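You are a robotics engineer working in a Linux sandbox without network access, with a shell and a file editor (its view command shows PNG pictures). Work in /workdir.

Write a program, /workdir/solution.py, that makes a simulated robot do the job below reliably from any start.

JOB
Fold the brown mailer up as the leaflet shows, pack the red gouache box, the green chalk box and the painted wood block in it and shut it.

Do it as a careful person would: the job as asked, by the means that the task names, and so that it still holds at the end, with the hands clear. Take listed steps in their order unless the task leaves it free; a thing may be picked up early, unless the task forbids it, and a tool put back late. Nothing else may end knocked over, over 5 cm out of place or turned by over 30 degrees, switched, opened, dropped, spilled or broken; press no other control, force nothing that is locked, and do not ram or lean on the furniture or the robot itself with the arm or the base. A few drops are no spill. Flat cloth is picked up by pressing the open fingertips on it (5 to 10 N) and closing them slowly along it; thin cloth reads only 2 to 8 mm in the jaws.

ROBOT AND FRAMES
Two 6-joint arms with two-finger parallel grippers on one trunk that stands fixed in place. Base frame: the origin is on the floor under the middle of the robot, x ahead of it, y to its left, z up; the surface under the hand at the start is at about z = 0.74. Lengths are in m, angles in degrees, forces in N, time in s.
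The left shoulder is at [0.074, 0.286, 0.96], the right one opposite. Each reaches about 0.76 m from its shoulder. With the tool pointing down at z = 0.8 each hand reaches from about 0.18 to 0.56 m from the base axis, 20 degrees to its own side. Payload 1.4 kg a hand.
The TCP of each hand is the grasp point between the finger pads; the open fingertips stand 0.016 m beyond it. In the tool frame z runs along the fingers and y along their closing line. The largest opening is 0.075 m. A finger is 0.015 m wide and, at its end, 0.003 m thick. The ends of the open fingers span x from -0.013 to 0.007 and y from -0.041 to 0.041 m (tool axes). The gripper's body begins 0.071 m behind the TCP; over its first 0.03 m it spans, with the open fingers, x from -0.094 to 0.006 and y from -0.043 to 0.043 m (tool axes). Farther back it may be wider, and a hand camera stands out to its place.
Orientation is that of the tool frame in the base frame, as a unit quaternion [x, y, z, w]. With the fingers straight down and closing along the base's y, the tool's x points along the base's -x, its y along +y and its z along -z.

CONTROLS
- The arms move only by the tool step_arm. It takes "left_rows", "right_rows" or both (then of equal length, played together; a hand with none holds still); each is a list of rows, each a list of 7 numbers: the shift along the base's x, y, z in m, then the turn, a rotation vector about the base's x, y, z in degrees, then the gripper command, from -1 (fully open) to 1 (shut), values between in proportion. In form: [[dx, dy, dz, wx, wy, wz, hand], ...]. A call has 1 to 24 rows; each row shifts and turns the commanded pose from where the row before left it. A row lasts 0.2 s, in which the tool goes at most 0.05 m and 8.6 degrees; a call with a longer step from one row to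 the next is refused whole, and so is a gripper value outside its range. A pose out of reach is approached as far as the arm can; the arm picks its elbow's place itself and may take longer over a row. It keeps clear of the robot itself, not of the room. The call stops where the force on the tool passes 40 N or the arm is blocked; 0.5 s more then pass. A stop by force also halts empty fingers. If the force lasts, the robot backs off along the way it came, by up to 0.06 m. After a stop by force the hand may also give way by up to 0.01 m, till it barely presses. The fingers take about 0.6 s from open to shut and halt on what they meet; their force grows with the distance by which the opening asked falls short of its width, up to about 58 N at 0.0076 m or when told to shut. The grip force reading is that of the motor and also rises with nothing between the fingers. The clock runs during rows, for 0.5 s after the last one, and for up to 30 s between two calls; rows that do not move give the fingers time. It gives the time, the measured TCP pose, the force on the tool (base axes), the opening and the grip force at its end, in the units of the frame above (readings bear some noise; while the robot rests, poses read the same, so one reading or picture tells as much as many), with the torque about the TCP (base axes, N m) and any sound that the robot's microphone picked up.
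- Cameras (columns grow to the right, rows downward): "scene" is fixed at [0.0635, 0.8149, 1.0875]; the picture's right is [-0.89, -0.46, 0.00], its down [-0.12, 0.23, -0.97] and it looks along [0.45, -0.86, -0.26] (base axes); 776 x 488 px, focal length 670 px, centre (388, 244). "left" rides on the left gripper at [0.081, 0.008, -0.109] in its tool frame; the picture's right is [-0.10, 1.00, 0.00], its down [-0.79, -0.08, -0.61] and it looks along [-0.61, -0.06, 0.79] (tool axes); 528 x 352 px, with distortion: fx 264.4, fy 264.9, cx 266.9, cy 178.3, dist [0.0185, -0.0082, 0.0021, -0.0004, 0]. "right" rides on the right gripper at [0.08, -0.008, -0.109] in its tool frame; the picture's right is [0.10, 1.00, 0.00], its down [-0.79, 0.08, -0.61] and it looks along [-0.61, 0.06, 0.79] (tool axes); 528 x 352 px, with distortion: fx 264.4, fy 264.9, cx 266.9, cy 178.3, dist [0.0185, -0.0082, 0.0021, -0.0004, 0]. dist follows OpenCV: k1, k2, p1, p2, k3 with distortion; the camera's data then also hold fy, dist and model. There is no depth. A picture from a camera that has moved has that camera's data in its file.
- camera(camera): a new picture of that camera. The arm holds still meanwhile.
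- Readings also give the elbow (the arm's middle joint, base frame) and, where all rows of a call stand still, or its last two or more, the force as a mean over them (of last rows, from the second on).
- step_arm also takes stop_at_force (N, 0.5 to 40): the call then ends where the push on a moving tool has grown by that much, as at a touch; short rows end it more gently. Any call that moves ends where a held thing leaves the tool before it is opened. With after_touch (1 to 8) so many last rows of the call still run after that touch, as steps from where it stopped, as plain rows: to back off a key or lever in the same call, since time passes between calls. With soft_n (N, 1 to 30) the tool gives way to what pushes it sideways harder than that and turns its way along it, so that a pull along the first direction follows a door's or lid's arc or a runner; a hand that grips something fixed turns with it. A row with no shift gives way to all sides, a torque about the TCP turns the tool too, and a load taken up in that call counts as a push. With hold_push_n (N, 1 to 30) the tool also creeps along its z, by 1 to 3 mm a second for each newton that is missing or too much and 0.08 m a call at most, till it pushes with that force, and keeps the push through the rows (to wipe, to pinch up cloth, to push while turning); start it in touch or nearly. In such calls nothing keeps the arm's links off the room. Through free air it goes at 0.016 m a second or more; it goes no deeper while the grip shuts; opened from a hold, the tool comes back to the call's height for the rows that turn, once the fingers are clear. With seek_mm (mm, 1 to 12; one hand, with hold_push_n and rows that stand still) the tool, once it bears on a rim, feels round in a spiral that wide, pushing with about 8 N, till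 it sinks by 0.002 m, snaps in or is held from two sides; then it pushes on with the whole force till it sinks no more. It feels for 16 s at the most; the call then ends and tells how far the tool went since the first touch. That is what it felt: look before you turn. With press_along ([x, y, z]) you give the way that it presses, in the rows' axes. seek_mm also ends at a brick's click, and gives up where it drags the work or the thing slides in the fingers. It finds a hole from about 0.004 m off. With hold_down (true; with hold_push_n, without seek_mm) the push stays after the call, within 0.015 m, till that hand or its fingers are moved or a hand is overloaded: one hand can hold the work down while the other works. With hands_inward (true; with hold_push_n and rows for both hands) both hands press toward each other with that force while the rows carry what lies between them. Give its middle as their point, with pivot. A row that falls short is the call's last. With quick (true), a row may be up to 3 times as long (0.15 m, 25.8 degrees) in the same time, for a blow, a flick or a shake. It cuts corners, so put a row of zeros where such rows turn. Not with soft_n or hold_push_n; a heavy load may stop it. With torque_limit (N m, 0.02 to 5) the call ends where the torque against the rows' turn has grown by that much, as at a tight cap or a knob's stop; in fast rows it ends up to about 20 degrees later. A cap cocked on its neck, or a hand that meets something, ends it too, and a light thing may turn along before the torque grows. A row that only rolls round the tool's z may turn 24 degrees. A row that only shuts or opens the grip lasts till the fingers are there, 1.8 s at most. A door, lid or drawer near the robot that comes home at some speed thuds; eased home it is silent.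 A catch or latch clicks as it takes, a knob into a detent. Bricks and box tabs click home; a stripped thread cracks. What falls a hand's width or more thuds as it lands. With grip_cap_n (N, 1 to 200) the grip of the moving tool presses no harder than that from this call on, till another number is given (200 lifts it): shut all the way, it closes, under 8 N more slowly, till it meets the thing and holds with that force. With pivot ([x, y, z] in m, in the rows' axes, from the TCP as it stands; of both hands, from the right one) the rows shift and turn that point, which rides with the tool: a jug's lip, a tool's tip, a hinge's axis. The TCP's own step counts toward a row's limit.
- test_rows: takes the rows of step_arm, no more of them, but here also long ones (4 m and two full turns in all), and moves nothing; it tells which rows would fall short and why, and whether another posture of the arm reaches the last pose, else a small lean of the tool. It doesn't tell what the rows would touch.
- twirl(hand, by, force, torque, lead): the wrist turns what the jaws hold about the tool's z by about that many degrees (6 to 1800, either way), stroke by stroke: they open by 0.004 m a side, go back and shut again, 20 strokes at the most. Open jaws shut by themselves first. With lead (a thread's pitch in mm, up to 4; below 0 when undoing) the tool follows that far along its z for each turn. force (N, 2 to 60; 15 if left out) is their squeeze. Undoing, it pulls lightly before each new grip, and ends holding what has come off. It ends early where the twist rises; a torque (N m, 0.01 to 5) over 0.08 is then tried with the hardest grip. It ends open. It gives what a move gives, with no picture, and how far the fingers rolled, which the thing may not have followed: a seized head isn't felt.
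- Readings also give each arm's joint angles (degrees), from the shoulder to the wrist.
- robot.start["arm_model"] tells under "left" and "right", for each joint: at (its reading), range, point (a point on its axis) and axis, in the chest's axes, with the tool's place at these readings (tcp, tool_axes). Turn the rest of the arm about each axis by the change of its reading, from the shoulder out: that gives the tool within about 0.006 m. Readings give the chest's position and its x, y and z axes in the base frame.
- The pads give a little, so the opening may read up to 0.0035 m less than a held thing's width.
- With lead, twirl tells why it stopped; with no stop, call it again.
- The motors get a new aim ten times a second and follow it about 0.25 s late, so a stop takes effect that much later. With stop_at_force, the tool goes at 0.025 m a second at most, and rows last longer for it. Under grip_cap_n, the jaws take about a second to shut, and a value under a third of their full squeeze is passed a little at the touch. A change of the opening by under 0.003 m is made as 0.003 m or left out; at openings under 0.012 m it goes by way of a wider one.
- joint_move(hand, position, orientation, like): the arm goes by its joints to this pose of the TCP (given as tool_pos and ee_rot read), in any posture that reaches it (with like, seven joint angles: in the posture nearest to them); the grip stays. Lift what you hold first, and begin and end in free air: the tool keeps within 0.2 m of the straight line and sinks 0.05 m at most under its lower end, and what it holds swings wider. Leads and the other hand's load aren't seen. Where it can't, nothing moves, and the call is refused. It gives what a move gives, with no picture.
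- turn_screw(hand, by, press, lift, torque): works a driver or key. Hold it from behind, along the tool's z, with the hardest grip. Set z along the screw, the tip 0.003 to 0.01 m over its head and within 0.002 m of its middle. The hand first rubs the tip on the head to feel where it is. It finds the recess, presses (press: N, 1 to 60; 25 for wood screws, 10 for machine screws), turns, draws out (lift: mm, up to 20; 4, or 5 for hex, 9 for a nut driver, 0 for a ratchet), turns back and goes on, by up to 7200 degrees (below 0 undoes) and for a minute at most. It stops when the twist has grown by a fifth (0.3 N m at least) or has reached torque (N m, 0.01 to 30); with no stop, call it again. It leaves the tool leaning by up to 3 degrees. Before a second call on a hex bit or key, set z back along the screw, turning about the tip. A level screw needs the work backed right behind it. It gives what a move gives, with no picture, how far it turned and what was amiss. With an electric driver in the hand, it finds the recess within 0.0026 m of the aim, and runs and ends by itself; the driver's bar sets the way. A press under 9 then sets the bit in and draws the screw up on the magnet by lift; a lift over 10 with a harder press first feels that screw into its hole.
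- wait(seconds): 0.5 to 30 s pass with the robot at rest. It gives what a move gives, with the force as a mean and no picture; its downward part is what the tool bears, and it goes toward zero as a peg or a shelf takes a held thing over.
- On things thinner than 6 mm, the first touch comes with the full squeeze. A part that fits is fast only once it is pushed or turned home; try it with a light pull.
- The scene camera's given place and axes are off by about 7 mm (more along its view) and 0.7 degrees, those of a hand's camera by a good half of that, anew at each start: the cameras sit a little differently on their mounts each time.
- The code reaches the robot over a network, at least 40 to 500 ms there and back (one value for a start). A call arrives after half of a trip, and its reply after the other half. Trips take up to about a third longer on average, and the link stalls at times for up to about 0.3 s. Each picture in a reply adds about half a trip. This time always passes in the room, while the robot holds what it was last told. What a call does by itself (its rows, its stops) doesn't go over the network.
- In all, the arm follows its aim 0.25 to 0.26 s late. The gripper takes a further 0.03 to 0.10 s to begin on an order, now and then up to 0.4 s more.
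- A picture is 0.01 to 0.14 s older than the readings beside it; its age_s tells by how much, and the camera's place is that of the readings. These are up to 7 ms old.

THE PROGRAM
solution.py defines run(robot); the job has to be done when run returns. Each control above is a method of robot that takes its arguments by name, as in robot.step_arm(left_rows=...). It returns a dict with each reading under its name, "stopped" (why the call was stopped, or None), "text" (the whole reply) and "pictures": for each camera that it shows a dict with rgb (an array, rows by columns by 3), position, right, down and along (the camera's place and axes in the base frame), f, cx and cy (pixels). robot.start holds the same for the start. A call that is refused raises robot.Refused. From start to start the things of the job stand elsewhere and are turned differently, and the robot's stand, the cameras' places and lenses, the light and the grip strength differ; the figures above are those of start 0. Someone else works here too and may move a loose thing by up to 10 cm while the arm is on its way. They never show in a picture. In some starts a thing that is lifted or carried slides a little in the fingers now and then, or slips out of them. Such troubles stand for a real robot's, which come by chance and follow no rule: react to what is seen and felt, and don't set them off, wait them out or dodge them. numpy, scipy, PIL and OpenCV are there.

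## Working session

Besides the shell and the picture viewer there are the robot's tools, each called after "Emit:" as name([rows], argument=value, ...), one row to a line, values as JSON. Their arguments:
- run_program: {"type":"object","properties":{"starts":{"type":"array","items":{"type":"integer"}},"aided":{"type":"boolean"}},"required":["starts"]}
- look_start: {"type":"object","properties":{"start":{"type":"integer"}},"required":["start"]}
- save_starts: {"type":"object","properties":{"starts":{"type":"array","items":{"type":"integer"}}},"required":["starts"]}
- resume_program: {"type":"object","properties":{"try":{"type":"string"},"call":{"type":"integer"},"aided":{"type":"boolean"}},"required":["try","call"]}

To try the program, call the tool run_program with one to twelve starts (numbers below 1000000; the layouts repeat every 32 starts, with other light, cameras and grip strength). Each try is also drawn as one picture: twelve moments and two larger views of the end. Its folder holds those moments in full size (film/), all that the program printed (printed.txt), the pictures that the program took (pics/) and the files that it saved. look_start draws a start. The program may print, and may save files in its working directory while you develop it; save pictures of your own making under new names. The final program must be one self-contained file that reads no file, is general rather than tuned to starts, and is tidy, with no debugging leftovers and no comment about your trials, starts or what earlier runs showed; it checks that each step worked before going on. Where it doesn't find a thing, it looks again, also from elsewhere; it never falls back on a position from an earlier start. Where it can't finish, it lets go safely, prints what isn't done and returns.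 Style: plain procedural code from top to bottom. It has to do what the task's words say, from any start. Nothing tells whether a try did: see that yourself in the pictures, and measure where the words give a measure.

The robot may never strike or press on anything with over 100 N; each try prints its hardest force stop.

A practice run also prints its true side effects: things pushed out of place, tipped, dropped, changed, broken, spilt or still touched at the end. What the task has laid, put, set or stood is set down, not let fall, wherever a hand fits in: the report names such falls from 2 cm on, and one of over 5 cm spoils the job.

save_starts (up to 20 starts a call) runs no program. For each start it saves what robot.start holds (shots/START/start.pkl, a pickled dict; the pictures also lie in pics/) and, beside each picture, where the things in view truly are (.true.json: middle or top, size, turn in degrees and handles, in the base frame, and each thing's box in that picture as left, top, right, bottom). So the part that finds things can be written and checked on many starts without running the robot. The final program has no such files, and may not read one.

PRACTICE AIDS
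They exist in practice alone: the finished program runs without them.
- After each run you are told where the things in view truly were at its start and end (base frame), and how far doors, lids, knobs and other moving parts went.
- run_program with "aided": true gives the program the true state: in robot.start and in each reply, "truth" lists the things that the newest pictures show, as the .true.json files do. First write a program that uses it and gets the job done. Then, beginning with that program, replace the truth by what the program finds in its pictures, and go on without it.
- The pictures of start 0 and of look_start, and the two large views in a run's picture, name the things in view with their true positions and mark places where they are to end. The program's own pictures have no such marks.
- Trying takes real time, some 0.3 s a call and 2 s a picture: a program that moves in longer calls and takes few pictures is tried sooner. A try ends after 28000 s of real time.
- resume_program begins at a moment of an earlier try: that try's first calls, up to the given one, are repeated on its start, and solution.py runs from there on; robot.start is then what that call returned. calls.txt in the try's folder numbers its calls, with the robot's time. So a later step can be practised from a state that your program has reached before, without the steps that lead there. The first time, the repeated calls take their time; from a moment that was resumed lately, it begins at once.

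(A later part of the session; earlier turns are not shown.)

```bash
cd /workdir; cat steps.py
```

```text
from vision import *


def place(hand, ahead, out, up):
    """Point given from the middle of the base panel: away from the robot, towards the hand's side, above the table."""
    x, y, yaw = state[hand].get('box', state['box'])
    return np.array([x, y, TABLE]) + rot_z(wrap(yaw, 90)) @ [ahead, hand * out, up]


def tool_axes(hand, lean, pitch=0, spin=0):
    """The body leans out to the hand's side by lean and back to the robot by pitch; spin turns the camera inwards."""
    return rot_x(-hand * lean) @ rot_y(-pitch) @ rot_z(hand * spin) @ DOWN


def key(hand, ahead, out, up, lean, pitch=0, spin=0, gap=0, finger=0, push=(0, 0, 0), contact=(0, 0, 0), tilt=0, **pace):
    """finger 1: the point is the tip of the outer finger, -1: of the inner one. push: ahead, out, up. tilt turns the tool as the lid turns in shutting."""
    rot = rot_z(wrap(state[hand].get('box', state['box'])[2], 90)) @ rot_y(-tilt) @ tool_axes(hand, lean, pitch, spin)
    at = place(hand, ahead, out, up) - finger * hand * max(gap, 0) / 2 * rot[:, 1]
    return dict(at=at, rot=rot, gap=gap, push=place(hand, *push) - place(hand, 0, 0, 0), contact=contact, **pace)


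def rise(hand, up=150):
    at = state[hand]['aim']['at']
    return [dict(push=np.zeros(3), at=at + [0, 0, 6]), dict(at=[at[0], at[1], max(TABLE + up, at[2] + 6)])]


def look_with_both(x, y, out, up, lean, pitch, spin, gap=OPEN):
    move_both({hand: [dict(at=[x, y + hand * out, TABLE + up], rot=tool_axes(hand, lean, pitch, spin), gap=gap)] for hand in HANDS})
    return [take_picture(hand) for hand in HANDS]


def survey():
    """Finds the blank and calibrates both arms on its outline."""
    best = {hand: (0, None, None) for hand in HANDS}
    for view in [(340, 40, 190, 200, 0, 0, -50), (380, 40, 260, 190, 0, 0, -85), (310, 40, 150, 200, 0, 0, 0)]:
        for picture in look_with_both(*view):
            score, pose = search_blank(picture)
            if score > best[picture['hand']][0]:
                best[picture['hand']] = score, picture, pose
        if min(score for score, *_ in best.values()) > 0.5:
            break
    if min(score for score, *_ in best.values()) < 0.35:
        raise Trouble('the flat mailer was not found')
    views = [best[hand][1:] for hand in HANDS]
    pose = views[0][1]
    middle = pose[:2] + rot_z(pose[2])[:2, 1] * 60
    x, y = np.clip(middle[0], 370, 420), np.clip(middle[1], -30, 90)
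    for ahead, *view in [(-30, 120, 130, 35, 0, 0, 40), (20, 150, 130, 10, -5, -70, 0), (-40, 110, 110, 15, 15, -25, 20),
                         (10, 110, 110, 45, -10, 20, 60), (-30, 110, 60, 40, 5, -10, 0), (30, 170, 70, 5, 20, -80, 0),
                         (20, 130, 170, 20, 10, -45, 75), (-20, 190, 60, 0, 0, -20, 30), (-10, 150, 90, 15, -5, -40, 0)]:
        views += [(picture, None) for picture in look_with_both(x + ahead, y, *view)]
    wide = look_with_both(330, 40, 190, 200, 0, 0, 60)
    x, errors = calibrate(views, pose)
    state['box'] = x[:3]
    for hand in HANDS:
        arm = state[hand]
        arm['aim']['at'], arm['aim']['rot'] = true_tip(hand, arm['joints'])
    state['dev'] = views, wide, x, errors
    state['free'] = table_seen([picture for picture, _ in views] + wide) | (footprint(state['box']) > 0)


def room_ahead():
    """How far the table is free in front of the robot."""
    blocked = cv2.morphologyEx(np.uint8(~state['free']), cv2.MORPH_OPEN, np.ones((15, 15))) > 0
    x, y, _ = np.moveaxis(map_points(), -1, 0)
    return x[blocked & (x > 560) & (abs(y - 20) < 170)].min(initial=800)


def look_at_blank(guess):
    middle = guess[:2] + rot_z(guess[2])[:2, 1] * 60
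    pictures = look_with_both(np.clip(middle[0] - 50, 310, 400), np.clip(middle[1], -30, 90), 130, 190, 5, 0, -20, 0)
    pose, _, agreeing = fit_mailer(pictures, guess, {}, reaches=(30, 20, 12, 6, 3), doubt=(40, 40, 15))
    if agreeing < 150:
        pose, _, agreeing = fit_mailer(pictures, max(map(search_blank, pictures), key=lambda match: match[0])[1], {})
    if agreeing < 100:
        raise Trouble('the flat mailer was lost from sight')
    state['box'] = pose
    state['agree'] = agreeing


def on_blank(pose, points):
    return np.asarray(points) @ rot_z(pose[2])[:2, :2].T + pose[:2]


def drag_blank(poses):
    """Two fingertips press on the blank, far apart, and take it through these poses."""
    spots = np.array([(side * u, v) for side in (1, -1) for u, v in [(113, -90), (113, 90), (108, 185), (125, 0), (200, 0)]])
    tracks = np.array([on_blank(pose, spots) for pose in poses])
    apart = tracks[:, :, None] - tracks[:, None]
    cost = {hand: (np.maximum(240 - tracks[..., 0], 0) + np.maximum(np.hypot(tracks[..., 0] - 60, tracks[..., 1] - 300 * hand) - 510, 0)).max(0) for hand in HANDS}
    merit = np.minimum(apart[..., 1].min(0), 260) - 4 * (cost[1][:, None] + cost[-1])
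    chosen = dict(zip(HANDS, np.unravel_index(merit.argmax(), merit.shape)))

    print(spots[chosen[1]], spots[chosen[-1]])
    def touch(hand, i, up, force=0, pull=(0, 0), **pace):
        x, y = tracks[i, chosen[hand]]
        rot = tool_axes(hand, np.clip(22 - hand * y / 12, 0, 25), np.clip((x - 330) / 8, 0, 25), np.clip(x - 340, -70, 0))
        return dict(at=[x, y, TABLE + up], rot=rot, gap=0, push=[*pull, -force], **pace)

    def pulling(hand, i):
        way = tracks[i, chosen[hand]] - tracks[i - 1, chosen[hand]]
        return touch(hand, i, CARD, 5, friction[hand] * way / (np.linalg.norm(way) + 0.3) + extra[hand])

    move_both({hand: [touch(hand, 0, 70), touch(hand, 0, 25), touch(hand, 0, 12, rows=2), touch(hand, 0, CARD, step=3), touch(hand, 0, CARD, 5, rows=3)] for hand in HANDS})
    note('press', 2)
    friction, extra = {hand: 2.5 for hand in HANDS}, {hand: np.zeros(2) for hand in HANDS}
    for part in np.array_split(np.arange(1, len(poses)), 3) + [[-1, -1]]:
        move_both({hand: [pulling(hand, i) for i in part] for hand in HANDS})
        note('drag', 2)
        for hand in HANDS:
            extra[hand] = np.clip(extra[hand] + 0.12 * (state[hand]['aim']['at'] - read_tip(hand)[0])[:2], -3, 3)
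    move_both({hand: [touch(hand, -1, CARD, 3, rows=2), touch(hand, -1, 10), touch(hand, -1, 70)] for hand in HANDS})


def turn_blank():
    """Lays the blank crosswise, with the lid before one hand and the front wall before the other."""
    far = room_ahead() - 15
    state['lid_hand'] = hand = 1 if cos(state['box'][2]) > 0 else -1
    goal = np.array([np.clip(far - 245, 355, 400), 20 - 70 * hand, 90 - 90 * hand])
    corners = np.vstack(CORNERS)[:, :2]
    print('far', far, 'goal', goal)
    for _ in range(6):
        pose = state['box']
        change = np.r_[goal[:2] - pose[:2], wrap(goal[2] - pose[2])]
        if abs(change[2]) < 4 and np.hypot(*change[:2]) < 15:
            return
        change /= np.ceil(max(abs(change[2]) / 50, np.hypot(*change[:2]) / 130))
        poses = pose + np.outer(np.linspace(0, 1, 4 + int(max(abs(change[2]) / 3, np.hypot(*change[:2]) / 8))), change)
        for later in poses[1:]:
            later[0] -= max(0, on_blank(later, corners)[:, 0].max() - max(far, on_blank(pose, corners)[:, 0].max()))
        drag_blank(poses)
        look_at_blank(poses[-1])
        note('seen')
        print('   wanted', poses[-1], 'got', state['box'], state['agree'])
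    raise Trouble('the flat mailer would not turn')


def hold(hand, ahead, out, lean, pitch=0, spin=0, force=15, over=110):
    k = lambda up, **more: key(hand, ahead, out, up, lean, pitch, spin, **more)
    return [k(over), k(25), k(12, rows=2), k(CARD, step=3), k(CARD, push=(0, 0, -force), rows=3)]


def lift_edge(hand, ahead, hinge, length, pitch=0, tops=(45, 65)):
    """Presses a finger's pad against the edge of a flat flap and takes it up, so that it stays off the table."""
    edge = hinge + length
    k = lambda out, up, lean=8, **more: key(hand, ahead, out, up + 6 * sin(pitch), lean, pitch, gap=60, finger=1, **more)
    arc = lambda a, f=8, **more: k(hinge + length * cos(a), length * sin(a), 8 - min(a, 24), push=(0, -f * cos(a), -f * sin(a) / 2), **more)
    for top in tops:
        move(hand, k(edge + 16, 45), k(edge + 16, 20), k(edge + 16, 7, rows=2), k(edge + 16, 0, step=3), k(edge + 16, 0, push=(0, 0, -2)),
             k(edge, 0, push=(0, -3, -2), step=3), k(edge, 0, push=(0, -8, -4), rows=4))
        move(hand, arc(1, rows=2), arc(14, rows=4), arc(28, rows=4), *[arc(a) for a in range(32, top + 1, 4)])
        note('top', hand)
        move(hand, arc(top, 0, rows=2), k(edge + 16, 50, rows=4))
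    note('set', hand)


def settle(hand, times=2):
    """Leans harder until the fingertips have got to where they are meant to be."""
    for _ in range(times):
        aim = state[hand]['aim']
        move(hand, dict(push=aim['push'] + np.clip((aim['at'] - read_tip(hand)[0]) * [0.3, 0.3, 0.5], -4, 4), rows=2))


def on_wall(hand, angle, lean, reach=52, **more):
    """Shut fingertips on the outside of the front or back wall as it stands at this angle."""
    return key(hand, 20, 56.5 + reach * cos(angle) + 3 * sin(angle), 1.5 + reach * sin(angle) - 3 * cos(angle), lean, **more)


def overfold_wall(hand, first, lean, holder_away, angle=157):
    """Folds a wall far past upright, as it springs back by about two fifths. The holding hand makes room on the way."""
    pushing = lambda a: on_wall(hand, a, lean, push=np.interp(a, [30, 140], [0, 4]) * np.array([0, -sin(a), cos(a)]))
    move(hand, *map(pushing, np.linspace(first, 142, 12)))
    note('142', hand)
    move(-hand, *holder_away)
    move(hand, *map(pushing, np.linspace(146, angle, 6)))
    settle(hand, 1)
    note('over', hand)
    pause(9)
    note('dwelt', hand)
    move(hand, *[on_wall(hand, a, lean) for a in np.linspace(angle, 70, 9)[1:]])


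def pinch_flap(hand, ahead, hinge, pitch):
    along = lambda reach, gap, **more: key(hand, ahead, hinge + reach * cos(42), 1.5 + reach * sin(42), 48, pitch, gap=gap, **more)
    move(hand, along(105, 70), along(48, 70, step=12), along(44, 0, rows=6), dict(rows=4), grip_cap_n=25)


def back_wall(hand):
    move(hand, *hold(hand, 10, 10, 42))
    lift_edge(-hand, 25, 56.5, 68.5)
    move(hand, *rise(hand, 60), key(hand, 0, 330, 90, 10))
    move(-hand, key(-hand, 0, 130, 100, 20), *hold(-hand, -20, -165, 38, over=80))
    lift_edge(hand, 0, 235.3, 63.7)
    move(-hand, *rise(-hand, 40), *hold(-hand, 0, 25, 55, force=18, over=70))
    note('hold', -hand)
    pinch_flap(hand, 0, 235.3, 20)
    note('pinch', hand)

    def holding_tuck(back, slope, gap=0, beyond=0, pull=2):
        out, up = 56.5 + 178.8 * cos(back) + (44 + beyond) * cos(slope), 1.5 + 178.8 * sin(back) + (44 + beyond) * sin(slope)
        return key(hand, 0, out, up, 90 - slope, 20, gap=gap, push=(0, pull * cos(back), pull * sin(back)))

    move(hand, *[holding_tuck(*shape) for shape in np.linspace((0, 42), (85, 72), 17)[1:]])
    note('up', hand)
    pause(2)
    move(hand, *[holding_tuck(*shape, pull=1) for shape in np.linspace((85, 72), (45, 52), 7)[1:]],
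         dict(holding_tuck(45, 52, 40, pull=0), rows=4), holding_tuck(45, 52, 40, 45, 0))
    note('let go', hand)
    move(hand, key(hand, 10, 320, 150, 35), key(hand, 10, 300, 25, 35), key(hand, 10, 200, 15, 35), on_wall(hand, 35, 35, step=12))
    note('under', hand)
    overfold_wall(hand, 45, 40, [key(-hand, 0, 25, CARD + 3, 55, rows=3), key(-hand, 0, 120, 60, 55), key(-hand, 0, 230, 120, 45)])
    move(hand, key(hand, 10, 190, 60, 40))
    note('free', hand)
    move(-hand, key(-hand, 0, 120, 125, 60), key(-hand, 0, 20, 125, 65), key(-hand, 0, -66, 125, 65, step=12), key(-hand, 0, 60, 125, 60), key(-hand, 20, 200, 100, 20))
    note('set', -hand)


def front_wall(hand):
    move(-hand, key(-hand, 0, 190, 270, 25, 35), key(-hand, 0, 0, 275, 10, 38), key(-hand, 0, -25, 200, 0, 30), key(-hand, -20, -20, 40, 0, 30), *hold(-hand, -20, 20, 0, 30, over=30))
    note('hold', -hand)
    move(hand, key(hand, 20, 145, 25, 45), key(hand, 20, 140, 8, 45), on_wall(hand, 10, 45, 58, rows=2))
    overfold_wall(hand, 25, 48, rise(-hand, 110))
    move(hand, key(hand, 10, 130, 110, 30), key(hand, 0, 330, 150, 20))
    note('free', hand)


def turn_box(hand, x=400, y=0):
    """Takes the front wall and turns the box so that the lid is at the far side."""
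    grip = lambda up, gap, out=-58, **more: key(hand, -35, out, up, 0, 20, gap=gap, **more)
    move(hand, grip(110, 0, -20), grip(110, 70, -52), grip(42, 70, -52), grip(42, 0, -56, rows=5), dict(rows=4))
    note('grip', hand)
    first, aim = state['box'], state[hand]['aim']
    change = np.r_[[x, y] - first[:2], wrap(-90 - first[2])]
    middle = np.r_[first[:2], 0]
    move(hand, *[dict(at=middle + np.r_[t * change[:2], 0] + rot_z(t * change[2]) @ (aim['at'] - middle), rot=rot_z(t * change[2]) @ aim['rot'])
                 for t in np.linspace(0, 1, 21)[1:]])
    state['box'] = first + change
    note('turned', hand)
    move(hand, dict(gap=40, rows=4), *rise(hand, 130))
    note('free', hand)


def let_go(hand, gap=40, back=70):
    aim = state[hand]['aim']
    return [dict(gap=gap, push=np.zeros(3), rows=3), dict(at=aim['at'] - back * aim['rot'][:, 2])]


def aside(hand):
    return key(hand, -35, 200, 120, 20, 25)


def hold_base(hand):
    return [key(hand, -30, 52, 105, 10, 30, -25), *hold(hand, 3, 52, 10, 30, -25, over=60)]


def release_base(hand):
    return [key(hand, 3, 52, 10, 10, 30, -25, rows=2), key(hand, 0, 52, 60, 10, 30, -25), key(hand, -30, 60, 105, 10, 30, -25)]


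def on_ear(end, angle, wall, up, reach=38):
    """A point just outside the ear of the back wall (end 1) or of the front wall (end -1): ahead, out, up."""
    inward = reach * sin(angle) - 4 * cos(angle)
    return end * (56.5 + up * cos(wall) - inward * sin(wall)), 87.4 + reach * cos(angle) + 4 * sin(angle), 1.5 + up * sin(wall) + inward * cos(wall)


def back_ear(hand):
    def sweeping(a):
        tip = on_ear(1, a, np.interp(a, [90, 168], [86, 60]), 30, np.interp(a, [70, 120], [30, 35]))
        return key(hand, *tip, np.interp(a, [70, 130], [62, 46]), np.interp(a, [20, 120], [-13, 35]), np.interp(a, [60, 130], [0, 35]))

    move(hand, key(hand, 20, 220, 80, 50, 10), key(hand, 95, 190, 35, 62, -10), key(hand, 95, 121, 30, 62, -10, step=15))
    for part in np.split(np.linspace(0, 168, 21), 3):
        move(hand, *map(sweeping, part))
        note('sweep', hand)
    settle(hand, 1)
    pause(3)
    note('dwelt', hand)
    move(hand, *map(sweeping, (150, 130, 110, 90)), key(hand, 5, 150, 55, 50, 25, 10))
    note('free', hand)


def erect_back(hand):
    on_wing = lambda ahead, out=115, **more: key(hand, ahead, out, 112, 58, 12, **more)
    move(hand, key(hand, 40, 230, 110, 50, 10), on_wing(150, 190), on_wing(150), on_wing(60, step=10), dict(rows=3))
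    note('erect', hand)
    move(hand, on_wing(100, step=8), on_wing(100, 200), aside(hand))
    note('free', hand)


def front_ear(hand):
    def far_finger(ahead, out, up, gap, pitch=0, spin=-90, **more):
        return key(hand, ahead, out, up, 47, pitch, spin, gap, finger=1, **more)

    sweeping = lambda a: far_finger(*on_ear(-1, a, 88, 28), np.interp(a, [65, 95], [0, 64]), np.interp(a, [30, 85], [22, 0]), np.interp(a, [55, 85], [-112, -90]))
    move(hand, far_finger(0, 190, 70, 0, 0), far_finger(-65, 165, 35, 0, 5, -100), far_finger(-88, 150, 30, 0, 10, -112), far_finger(-88, 128, 28, 0, 15, -112, step=15),
         *map(sweeping, np.linspace(0, 60, 7)))
    note('sweep', hand)
    move(hand, *map(sweeping, np.linspace(70, 115, 6)))
    note('sweep', hand)
    move(hand, far_finger(-30, 60, 22, 40, rows=3), far_finger(-50, 56, 22, 10, rows=4), dict(rows=12), grip_cap_n=25)
    note('over', hand)
    move(hand, far_finger(-25, 70, 22, 50, rows=4), far_finger(-22, 100, 22, 54, rows=3), far_finger(-22, 150, 70, 54))
    note('free', hand)


def ears(hand):
    move_both({-hand: hold_base(-hand), hand: [key(hand, -20, 190, 120, 30, 20)]})
    note('hold', -hand)
    back_ear(hand)
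    front_ear(hand)
    erect_back(hand)
    move(-hand, *release_base(-hand), aside(-hand))


def at_side(hand, up, gap, **more):
    return key(hand, 9, 87.4, up, 0, 37, gap=gap, **more)


def bearing(hand, ahead, top, gap, pitch=47, force=0, drag=0, out=87.4, share=1, lean=0, **more):
    """Fingers astride a side of the box; ahead, out and top are the place of the palm's edge."""
    return key(hand, *([ahead, out, top] - tool_axes(hand, lean, pitch) @ PALM * [1, hand, 1]), lean, pitch,
               gap=gap, push=(drag, 0, -force), contact=share * PALM, **more)


def hold_astride(hand):
    k = lambda up, **more: key(hand, 0, 84, up, 3, 30, gap=50, **more)
    return [key(hand, -25, 87, 105, 3, 32, gap=50), k(65), k(25), k(12, rows=2), k(CARD, step=3), k(CARD, push=(0, 0, -15), rows=3)]


def draw_ears_down(hand):
    """Stands both walls upright: the palm drags the front ear along, then the fingers draw the back ear down."""
    move(hand, dict(push=np.zeros(3), rows=2), bearing(hand, -61, 86, 34, 42), bearing(hand, -61, 82, 28, 53), bearing(hand, -61, 73, 28, 53, step=3), bearing(hand, -61, 73, 28, 53, 3, rows=2))
    note('land', hand)
    move(hand, bearing(hand, -46, 70, 28, 53, 4, 1, step=4))
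    note('drag', hand)
    move(hand, bearing(hand, -46, 70, 0, 53, 4, rows=3), dict(rows=4), grip_cap_n=14)
    note('pinch', hand)
    move(hand, bearing(hand, -46, 69, 0, 41, 16, share=0.6, rows=6), dict(rows=2))
    note('stroke', hand)

def grip_side(hand):
    move(hand, key(hand, -20, 87.3, 105, 0, 37, gap=40), at_side(hand, 65, 40), at_side(hand, 22, 40, step=15), at_side(hand, 22, 0, rows=3), dict(rows=4),
         at_side(hand, 22, 0, push=(0, 0, -14), rows=3), grip_cap_n=30)
    note('grip', hand)


def astride(hand, outer, inner, ahead=0, pitch=32, **more):
    """outer, inner: the tips of the two fingers at a side wall, as out and up."""
    (out, up), (across, higher) = np.add(outer, inner) / 2, np.subtract(inner, outer)
    return key(hand, ahead, out, up, np.degrees(np.arctan2(higher, -across)), pitch, gap=np.hypot(across, higher), **more)


def scoop_side(hand):
    scooping = lambda angle: key(hand, -10, 90.7 + 108 * cos(angle), 1.5 + 108 * sin(angle), 48, 15 + angle / 6, gap=np.clip(angle - 35, 0, 52), finger=-1)
    move(hand, key(hand, -10, 275, 45, 48, 15), key(hand, -10, 270, 25, 48, 15, rows=4), key(hand, -10, 250, 12, 48, 15, rows=3), dict(scooping(6), step=12),
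         *map(scooping, range(10, 86, 5)), astride(hand, (99, 58), (62, 102), rows=3))
    note('in', hand)


def iron_side(hand):
    ironing = lambda out, up, lean=72, gap=0, **more: key(hand, 0, out, up, lean, 20, gap=gap, finger=1, **more)
    move(hand, ironing(94, 70, 60, 60, rows=3), ironing(90, 80, 72, 65, rows=3), ironing(76, 88, 72, 65, rows=2))
    note('crest', hand)
    move(hand, ironing(56, 84, 72, 65, rows=3), ironing(48, 75, 72, 65, push=(0, -2, -5), rows=3))
    note('5', hand)
    move(hand, ironing(44, 70, 72, 65, push=(0, -2, -14), rows=4), dict(rows=14))
    note('14', hand)
    move(hand, ironing(50, 80, 72, 65, rows=4), ironing(110, 95, 72, 65, rows=3), ironing(190, 80, 55, 55))
    note('free', hand)


def tip_side(hand):
    move(hand, astride(hand, (99, 52), (48, 86), 5, 35, rows=3))
    note('level', hand)


def roll_side(hand):
    move(hand, astride(hand, (99, 48), (46, 62), 15, 40, rows=3), astride(hand, (98, 42), (50, 46), 26, 46, rows=3))
    note('rolled', hand)


def clicked():
    return 'click' in state['reply']['text']


def press_crest(hand):
    crest = lambda top, gap, force=0, out=87, **more: bearing(hand, -40, top, gap, 47, force, out=out, **more)
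    move(hand, astride(hand, (95, 36), (66, 36), 28, 47, rows=3), crest(82, 24, out=84, rows=3), crest(76, 24, 5, 84, rows=3), crest(75, 24, 12, 86, rows=2), grip_cap_n=50)
    move(hand, crest(75, 0, 14, 89, rows=4), dict(rows=2))
    note('shut', hand)
    for tag, cap, keys in [('soft', 4, [crest(74, 0, 14, 90, rows=3), crest(72, 0, 28, 92, rows=4), dict(rows=3)]),
                           ('lean', 4, [crest(72, 0, 28, 88, lean=-7, rows=5), dict(rows=3)]),
                           ('lean+', 4, [crest(72, 0, 28, 96, lean=5, rows=6), dict(rows=3)]),
                           ('open', 50, [crest(72, 18, 28, 92, rows=4), dict(rows=2)]),
                           ('soft', 10, [crest(73, 18, 14, 90, rows=2), crest(73, 0, 14, 90, rows=3), dict(rows=4), crest(72, 0, 28, 92, rows=4), dict(rows=2)]),
                           ('hard', 50, [crest(72, 0, 24, rows=4), dict(rows=2)]),
                           ('old', 50, [crest(72, 20, 24, 78, lean=-7, rows=6), dict(rows=2)])]:
        move(hand, *keys, grip_cap_n=cap)
        note(tag, hand)
        if clicked():
            return True


def leave_side(hand):
    move(hand, dict(push=np.zeros(3), gap=26, rows=5), key(hand, 5, 87.3, 70, 0, 40, gap=26), key(hand, -25, 87.3, 105, 0, 35, gap=26), aside(hand))
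    note('free', hand)


def lift_side(hand):
    move(hand, key(hand, -29, 220, 120, 15, 20, gap=60))
    lift_edge(hand, -29, 165, 72.5, 18, (48, 75))


def look_at_box(loose, out=150):
    x, y, _ = state['box']
    pictures = look_with_both(x - 70, y, out, 170, 10, 15, -50, 0)
    state['box'], state['folds'], state['agree'] = fit_mailer(pictures, state['box'], state['folds'], loose)
    return pictures


def on_lid(lid, tuck, reach, off):
    """Ahead and up of a point off the outside of the tuck (reach from its crease) or of the lid (reach below 0)."""
    slope = lid + tuck * (reach > 0)
    return np.array([56.5 - 109.6 * sin(lid) - reach * sin(slope) + off * cos(slope), 70.7 + 109.6 * cos(lid) + reach * cos(slope) + off * sin(slope)])


def clamp_lid(hand):
    """The fingers reach over the flat wing and pinch the edge of the lid."""
    at_lid = lambda out, gap, **more: key(hand, 55, out, 125 + (out - 68) / 3, 72, 3, -90, gap, **more)
    move(hand, key(hand, 20, 210, 150, 50, 15, -55, 60), at_lid(170, 66), at_lid(68, 66, step=20), at_lid(68, 0, rows=6), dict(rows=2), grip_cap_n=30)
    note('clamp', hand)


def fold_tuck(hand):
    def sweeping(tuck, out=45, reach=42):
        ahead, up = on_lid(0, tuck, reach, 7.5)
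        return key(hand, ahead, out, up, 70, 10, -90, tilt=np.interp(tuck, [0, 140], [-50, 20]))

    move(hand, key(hand, 40, 190, 190, 55, 15, -50), sweeping(-30, 130), sweeping(-30), *map(sweeping, np.linspace(-20, 60, 9)))
    note('sweep', hand)
    move(hand, *map(sweeping, np.linspace(70, 138, 8)))
    note('swept', hand)
    pause(4)
    move(hand, *map(sweeping, np.linspace(125, 55, 6)), sweeping(55, 130))
    note('free', hand)


def at_wing(hand, angle, gap, reach=42, **more):
    """The nearer fingertip on the outside of the wing as it stands at this angle."""
    return key(hand, 55 - reach * sin(angle) + 3 * cos(angle), 79.7 + reach * cos(angle) + 2 * sin(angle), 112, 76, 3, -90, gap, finger=-1, **more)


def fold_wing(hand):
    """Sweeps the wing round and ends pinching it against the lid, which also holds the lid."""
    move(hand, dict(at=place(hand, 45, 185, 150)), at_wing(hand, -25, 0, 105), at_wing(hand, -50, 0, 55), *[at_wing(hand, a, np.interp(a, [45, 85, 125], [0, 66, 58])) for a in np.linspace(-35, 125, 17)])
    note('sweep', hand)
    move(hand, at_wing(hand, 178, 0, 23, rows=8), dict(rows=3), grip_cap_n=20)
    note('pinch', hand)


def leave_wing(hand):
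    return [at_wing(hand, 125, 58, rows=6), at_wing(hand, 85, 62, rows=4), key(hand, 20, 170, 130, 70, 8, -80, 60)]


def close_lid(hand):
    def around_tuck(lid, tuck, above=0, **pace):
        """One fingertip on the lid and one on the tuck, at the same distance from their crease."""
        tilt = lid + tuck / 2 - 90
        on_top, on_tuck = on_lid(lid, tuck, -36, 1.5), on_lid(lid, tuck, 36, 1.5)
        ahead, up = (on_top + on_tuck) / 2 + (6 + above) * np.array([-sin(tilt), cos(tilt)])
        return key(hand, ahead, 52, up, 70, 7, -90, min(np.linalg.norm(on_top - on_tuck) + above, OPEN), tilt=tilt, **pace)

    def on_top(lid, tilt=8, gap=OPEN, **more):
        ahead, up = on_lid(lid, 0, -36, 1.5) + 6 * np.array([-sin(tilt), cos(tilt)])
        return key(hand, ahead, 52, up, 70, 7, -90, gap, finger=1, tilt=tilt, **more)

    move(hand, key(hand, 40, 170, 220, 55, 15, -50, 60), around_tuck(0, 85, 45), around_tuck(0, 85, 10, step=12), around_tuck(3, 95, rows=4), around_tuck(10, 122, rows=6), grip_cap_n=6)
    note('V', hand)
    for lids in [(15, 20, 25, 30, 35), (40, 44, 48), (52, 55), (58, 60, 62, 64, 66)]:
        move(hand, *[around_tuck(lid, 122) for lid in lids])
        note('L%d' % lids[-1], hand)
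    move(hand, on_top(71, 22, 42, rows=5), on_top(75, gap=56, rows=5), on_top(78, rows=4))
    note('open', hand)
    move(hand, *map(on_top, range(81, 91, 3)), on_top(90, push=(0, 0, -7), rows=3))
    note('down', hand)
    pause(5)
    move(hand, on_top(90, rows=2), on_top(70, rows=4), key(hand, -30, 170, 130, 50, 15, -50))
    note('free', hand)
```

```bash
cd /workdir; cat devrun.py; cat dry.py; cat solution.py; cat t10.py; cat t1.py
```

```text
"""dev wrapper for the real simulator (and the stand-in)"""
import os,time,pickle,traceback,numpy as np
np.set_printoptions(precision=1,suppress=True,linewidth=200)
import steps
from steps import *
SH={'front wall':'F','back wall':'B','lid':'Lid','tuck flap':'T','left ':'l','right ':'r','front ear':'fe','back ear':'be','outer wall':'O','wall top':'t','inner wall':'I','lid wing':'W'}
def short(n):
    n=n[13:]
    for a,b in SH.items():
        if n==a or (a not in('lid',) and a in n): n=n.replace(a,b)
    return n
def truth(): return state['reply'].get('truth') or []
def true_of(name):
    for t in truth():
        if t['name']==name: return np.array([t['centre'][0]*1000,t['centre'][1]*1000,t['yaw']])
def box_truth(): return true_of('brown mailer')
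def true_folds():
    o={}
    for t in truth():
        n=t['name'][13:]
        if 'now' in t and t['name'].startswith('brown mailer '):
            s=1 if n.startswith('right') else -1 if n.startswith('left') else 0; n=n.split(' ',1)[1] if s else n
            n={'front wall':'front','back wall':'back','tuck flap':'tuck','outer wall':'outer','wall top':'top','inner wall':'inner','lid wing':'wing'}.get(n,n); o[(n,s) if s else n]=t['now']
    return o
LAST={}; SHOW=[0]; EXACT=[]
def note(tag,hand=None):
    o='%3d %3.0f %-6s'%(state['robot'].ncalls,state['reply']['time'],tag); Rb=rot_z(wrap(state['box'][2],90)) if 'box' in state else np.eye(3); I=lambda v:'('+','.join('%d'%round(x) for x in v)+')'
    for h in ([hand] if hand in(1,-1) else list(HANDS) if hand==2 else []):
        p,R=read_tip(h); a=state[h]['aim']; m=np.array([1,h,1])
        o+=' %s e%s w%.0f F%s g%.0f'%(HANDS[h][0],I((p-a['at'])@Rb*m),np.linalg.norm(turn_vector(R@a['rot'].T)),I(reading(h,'contact_force')@Rb*m),read_gap(h))
    for t in truth():
        if 'now' in t and abs(t['now']-LAST.get(t['name'],0))>1.5: o+=' %s=%d'%(short(t['name']),round(t['now'])); LAST[t['name']]=t['now']
    if EXACT and hand in(1,-1): T=true_folds(); o+=' |'+' '.join('%.1f'%T[n,-hand] if (n,-hand) in T else '-' for n in('outer','top','inner'))+'|'
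    b=box_truth()
    if b is not None and 'box' in state:
        d=b-state['box']; d[2]=wrap(d[2])
        if np.abs(d-LAST.get('box',0)).max()>1: o+=' box'+I(d); LAST['box']=d
    for t in truth():
        if t['name']=='brown mailer' and t.get('tilt'): o+=' tilt%d'%t['tilt']
    if state.get('margin',99)<6: o+=' margin%d'%state['margin']
    state['margin']=99; r=state['robot']
    o+=' '.join(getattr(r,'heard',[])); r.heard=[]
    if type(r).__name__=='Sim':
        if getattr(r,'clear',999)<45: o+=' CLEAR%d'%r.clear
        r.clear=999; t=r.touch; r.touch={}; g={}
        for (a,b),f in t.items():
            if f>.3 and (hand not in(1,-1) or a.startswith(HANDS[hand]) or 'finger' not in a or b not in('base',)):
                k=a[0]+a.split()[-1].replace('finger','f').split('.')[0]+'|'+(short(' '*13+b) if 'finger' not in b else b); g[k]=max(g.get(k,0),f)
        o+='  {'+' '.join('%s %.0f'%x for x in g.items() if x[1]>SHOW[0])+'}'
        o+=' <'+' '.join('%s|%s %.0f'%(short(' '*13+a),short(' '*13+b),f) for (a,b),f in getattr(r,'cards',{}).items() if f>max(1,SHOW[0]))+'>'; r.cards={(0,0):0}
    print(o,flush=True)
import motion
steps.note=motion.note=note
class Proxy:
    def __init__(s,r,n): s.r=r; s.ncalls=n; s.heard=[]; s.Refused=r.Refused; s.start=r.start
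    def call(s,name,**kw):
        o=getattr(s.r,name)(**kw); s.ncalls+=1
        s.heard+=[' ['+l[:70]+']' for l in o['text'].split('\n') if any(w in l.lower() for w in('sound','hear','microphone','click','thud','snap'))]; return o
    def step_arm(s,**k): return s.call('step_arm',**k)
    def camera(s,**k): return s.call('camera',**k)
    def wait(s,**k): return s.call('wait',**k)
    def joint_move(s,**k): return s.call('joint_move',**k)
def begin(robot,resume=None):
    state.clear(); LAST.clear()
    if resume:
        n,st=pickle.load(open('/workdir/runs/%s/%s.pkl'%resume,'rb')); state.update(st,robot=Proxy(robot,n))
        for h in HANDS: state[h]['aim'].setdefault('contact',np.zeros(3)); state[h]['command']=(*state[h]['command'][:2],state[h]['aim']['gap'])
        if 'truth' in robot.start: state['reply']['truth']=robot.start['truth']
    else:
        state.update(robot=robot if type(robot).__name__=='Sim' else Proxy(robot,0),reply=robot.start)
        for h in HANDS:
            if robot.start['pictures']: start_arm(h)
            else: state[h]=dict(offsets=np.zeros(6),shift=np.zeros(3)); start_from_readings(h)
def mark(name):
    pickle.dump((state['robot'].ncalls,{k:v for k,v in state.items() if k!='robot'}),open(name+'.pkl','wb')); print('MARK',name,'call',state['robot'].ncalls,'real %.0f'%(time.time()-T0[0]))
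T0=[0]
def guarded(robot,f,resume=None):
    T0[0]=time.time(); begin(robot,resume)
    try: f()
    except Exception: print(traceback.format_exc()[-900:]); mark('failed')
    finally: print('\n'*3000)
def snap(hand=None):
    return state['robot'].camera(camera=HANDS.get(hand,'scene'))
# stand-in
def local(s,exact=True):
    begin(s)
    if exact:
        for h in HANDS: state[h]['offsets']=s.off[HANDS[h]].copy(); start_from_readings(h)
        state['box']=box_truth()
def save(name):
    s=state['robot']; pickle.dump((s.snapshot(),s.vis,{k:v for k,v in state.items() if k!='robot'}),open('/workdir/states/'+name,'wb'))
def load(name):
    from sim import Sim
    snap,vis,st=pickle.load(open('/workdir/states/'+name,'rb')); s=Sim.__new__(Sim); s.__dict__.update(snap); s.vis=vis; s.film=[]; s.hook=None; s.filmdt=None
    state.clear(); state.update(st,robot=s); return s
FAR=[(.33,-.45,0),(.5,-.45,0),(.45,.52,0)]
def look(loose,name=None,**kw):
    pics=look_at_box(loose,**kw); T=true_folds(); note('look')
    print('      agree',state['agree'],' '.join('%s %.0f/%s'%(k if isinstance(k,str) else k[0]+'%+d'%k[1],state['folds'][k],'%.0f'%T[k] if k in T else '?') for k in loose))
    if name: pickle.dump((pics,T,box_truth(),{k:v for k,v in state.items() if k not in('robot','dev')}),open(name+'.pics','wb'))
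def known():
    state['folds'].update(true_folds())
def preset(folds,box=(.4,0,-90),**kw):
    """stand-in with creases already set: name -> (largest angle, angle now)"""
    from sim import Sim
    import mujoco
    s=Sim(15,mailer=box,items=kw.pop('items',FAR),render=kw.pop('render',False),**kw)
    for h in HANDS: pass
    local(s); move_both({h:[key(h,-40,230,150,20,20)] for h in HANDS})
    for n,(mx,now) in folds.items():
        for c in [c for c in s.cr if c==n or c.split(' ',1)[-1]==n]:
            i=s.cr.index(c); s.amax[i]=np.radians(mx); s.d.qpos[s.ca[i]]=np.radians(now); s.rest[i]=max(np.radians(now*.84),.57*np.radians(mx)-.15); s.anchor[i]=np.radians(now)+.02
    mujoco.mj_forward(s.m,s.d); pause(.5); state['box']=box_truth(); state['folds']=true_folds(); note('preset'); return s
WALLS={'front wall':(160,89),'back wall':(162,90),'tuck flap':(70,10)}
EARS=dict(WALLS,**{'front ear':(160,85),'back ear':(145,82)})
def full(tag='full',cams=(None,1,-1)):
    T={}
    for c in cams:
        for t in snap(c).get('truth') or []: T[t['name']]=t
    state['reply']['truth']=list(T.values()); LAST.clear(); note(tag)
TRAY=dict(WALLS,**{'front wall':(142,90),'back wall':(142,90),'front ear':(160,90),'back ear':(145,90),'outer wall':(92,90),'wall top':(90,90),'inner wall':(125,90)})
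STACK=[(.405,0,0,.0032),(.405,0,0,.0204),(.405,0,0,.0366)]
"""run solution.py on the stand-in through the same wrapper"""
import sys,os,runpy,io,contextlib; sys.path.insert(0,'/workdir')
from sim import Sim
class W:
    def __init__(s,r): s.r=r
    def __getattr__(s,n): return getattr(s.r,n)
os.makedirs('/tmp/dry',exist_ok=True); os.chdir('/tmp/dry'); b=io.StringIO()
with contextlib.redirect_stdout(b): runpy.run_path('/workdir/solution.py')['run'](W(Sim(int(sys.argv[1]),err=1)))
print(b.getvalue().strip())
import sys; sys.path.insert(0,'/workdir')
from devrun import *
def tell():
    T=true_folds(); print('     ',' '.join('%s=%.0f'%(k if isinstance(k,str) else k[0][:3]+'%+d'%k[1],v) for k,v in T.items() if 'wing' not in k),'tips up',[round(read_tip(h)[0][2]-TABLE) for h in HANDS]); return T
def need(ok,what):
    if not ok: raise Trouble(what)
def side(h):
    lift_side(h); scoop_side(h); need(LAST.get('brown mailer %s outer wall'%HANDS[h],90)>60,'scoop'); tip_side(h)
    if h>0: draw_ears_down(-h)
    roll_side(h); EXACT.append(1); ok=press_crest(h); EXACT.clear()
    leave_side(h); need(ok,'no latch')
def go():
    move(1,aside(1)); move(-1,aside(-1))
    move(-1,*hold_astride(-1)); side(1); mark('first')
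    leave_side(-1); grip_side(1); side(-1); leave_side(1); full(); tell(); mark('sides')
def run(robot): guarded(robot,go,('034_start15','ears'))
from devrun import *
import sys
s=preset(TRAY,box=(.395,0,-90),items=[(x-.005,y,w,z) for x,y,w,z in STACK]); s.cards={(0,0):0}; s.record(.5)
h=1
clamp_lid(-h); fold_tuck(h); save('tuck')
s.record(.5); fold_wing(h)
move(-h,*let_go(-h,40,100)); note('let',-h); fold_wing(-h); pause(5); move_both({k:leave_wing(k) for k in HANDS}); note('left',2); s.sheet('v/f2.png',az=160,el=25,dist=.6,at=(.43,0,.87)); move(h,aside(h)); save('wings')
s.record(.5); close_lid(-h); s.sheet('v/f3.png',az=-150,el=20,dist=.6,at=(.41,0,.85))
from devrun import *
from sim import Sim
s=Sim(15,mailer=(.40,-.05,0),items=FAR,render=False); local(s)
try:
    s.record(.5); back_wall(1); save('back'); front_wall(-1); save('front'); turn_box(1); save('turned')
except Trouble as e: print(e)
s.sheet(az=175,el=15,dist=.8,at=(.4,.03,.86),t0=38,n=16)
```

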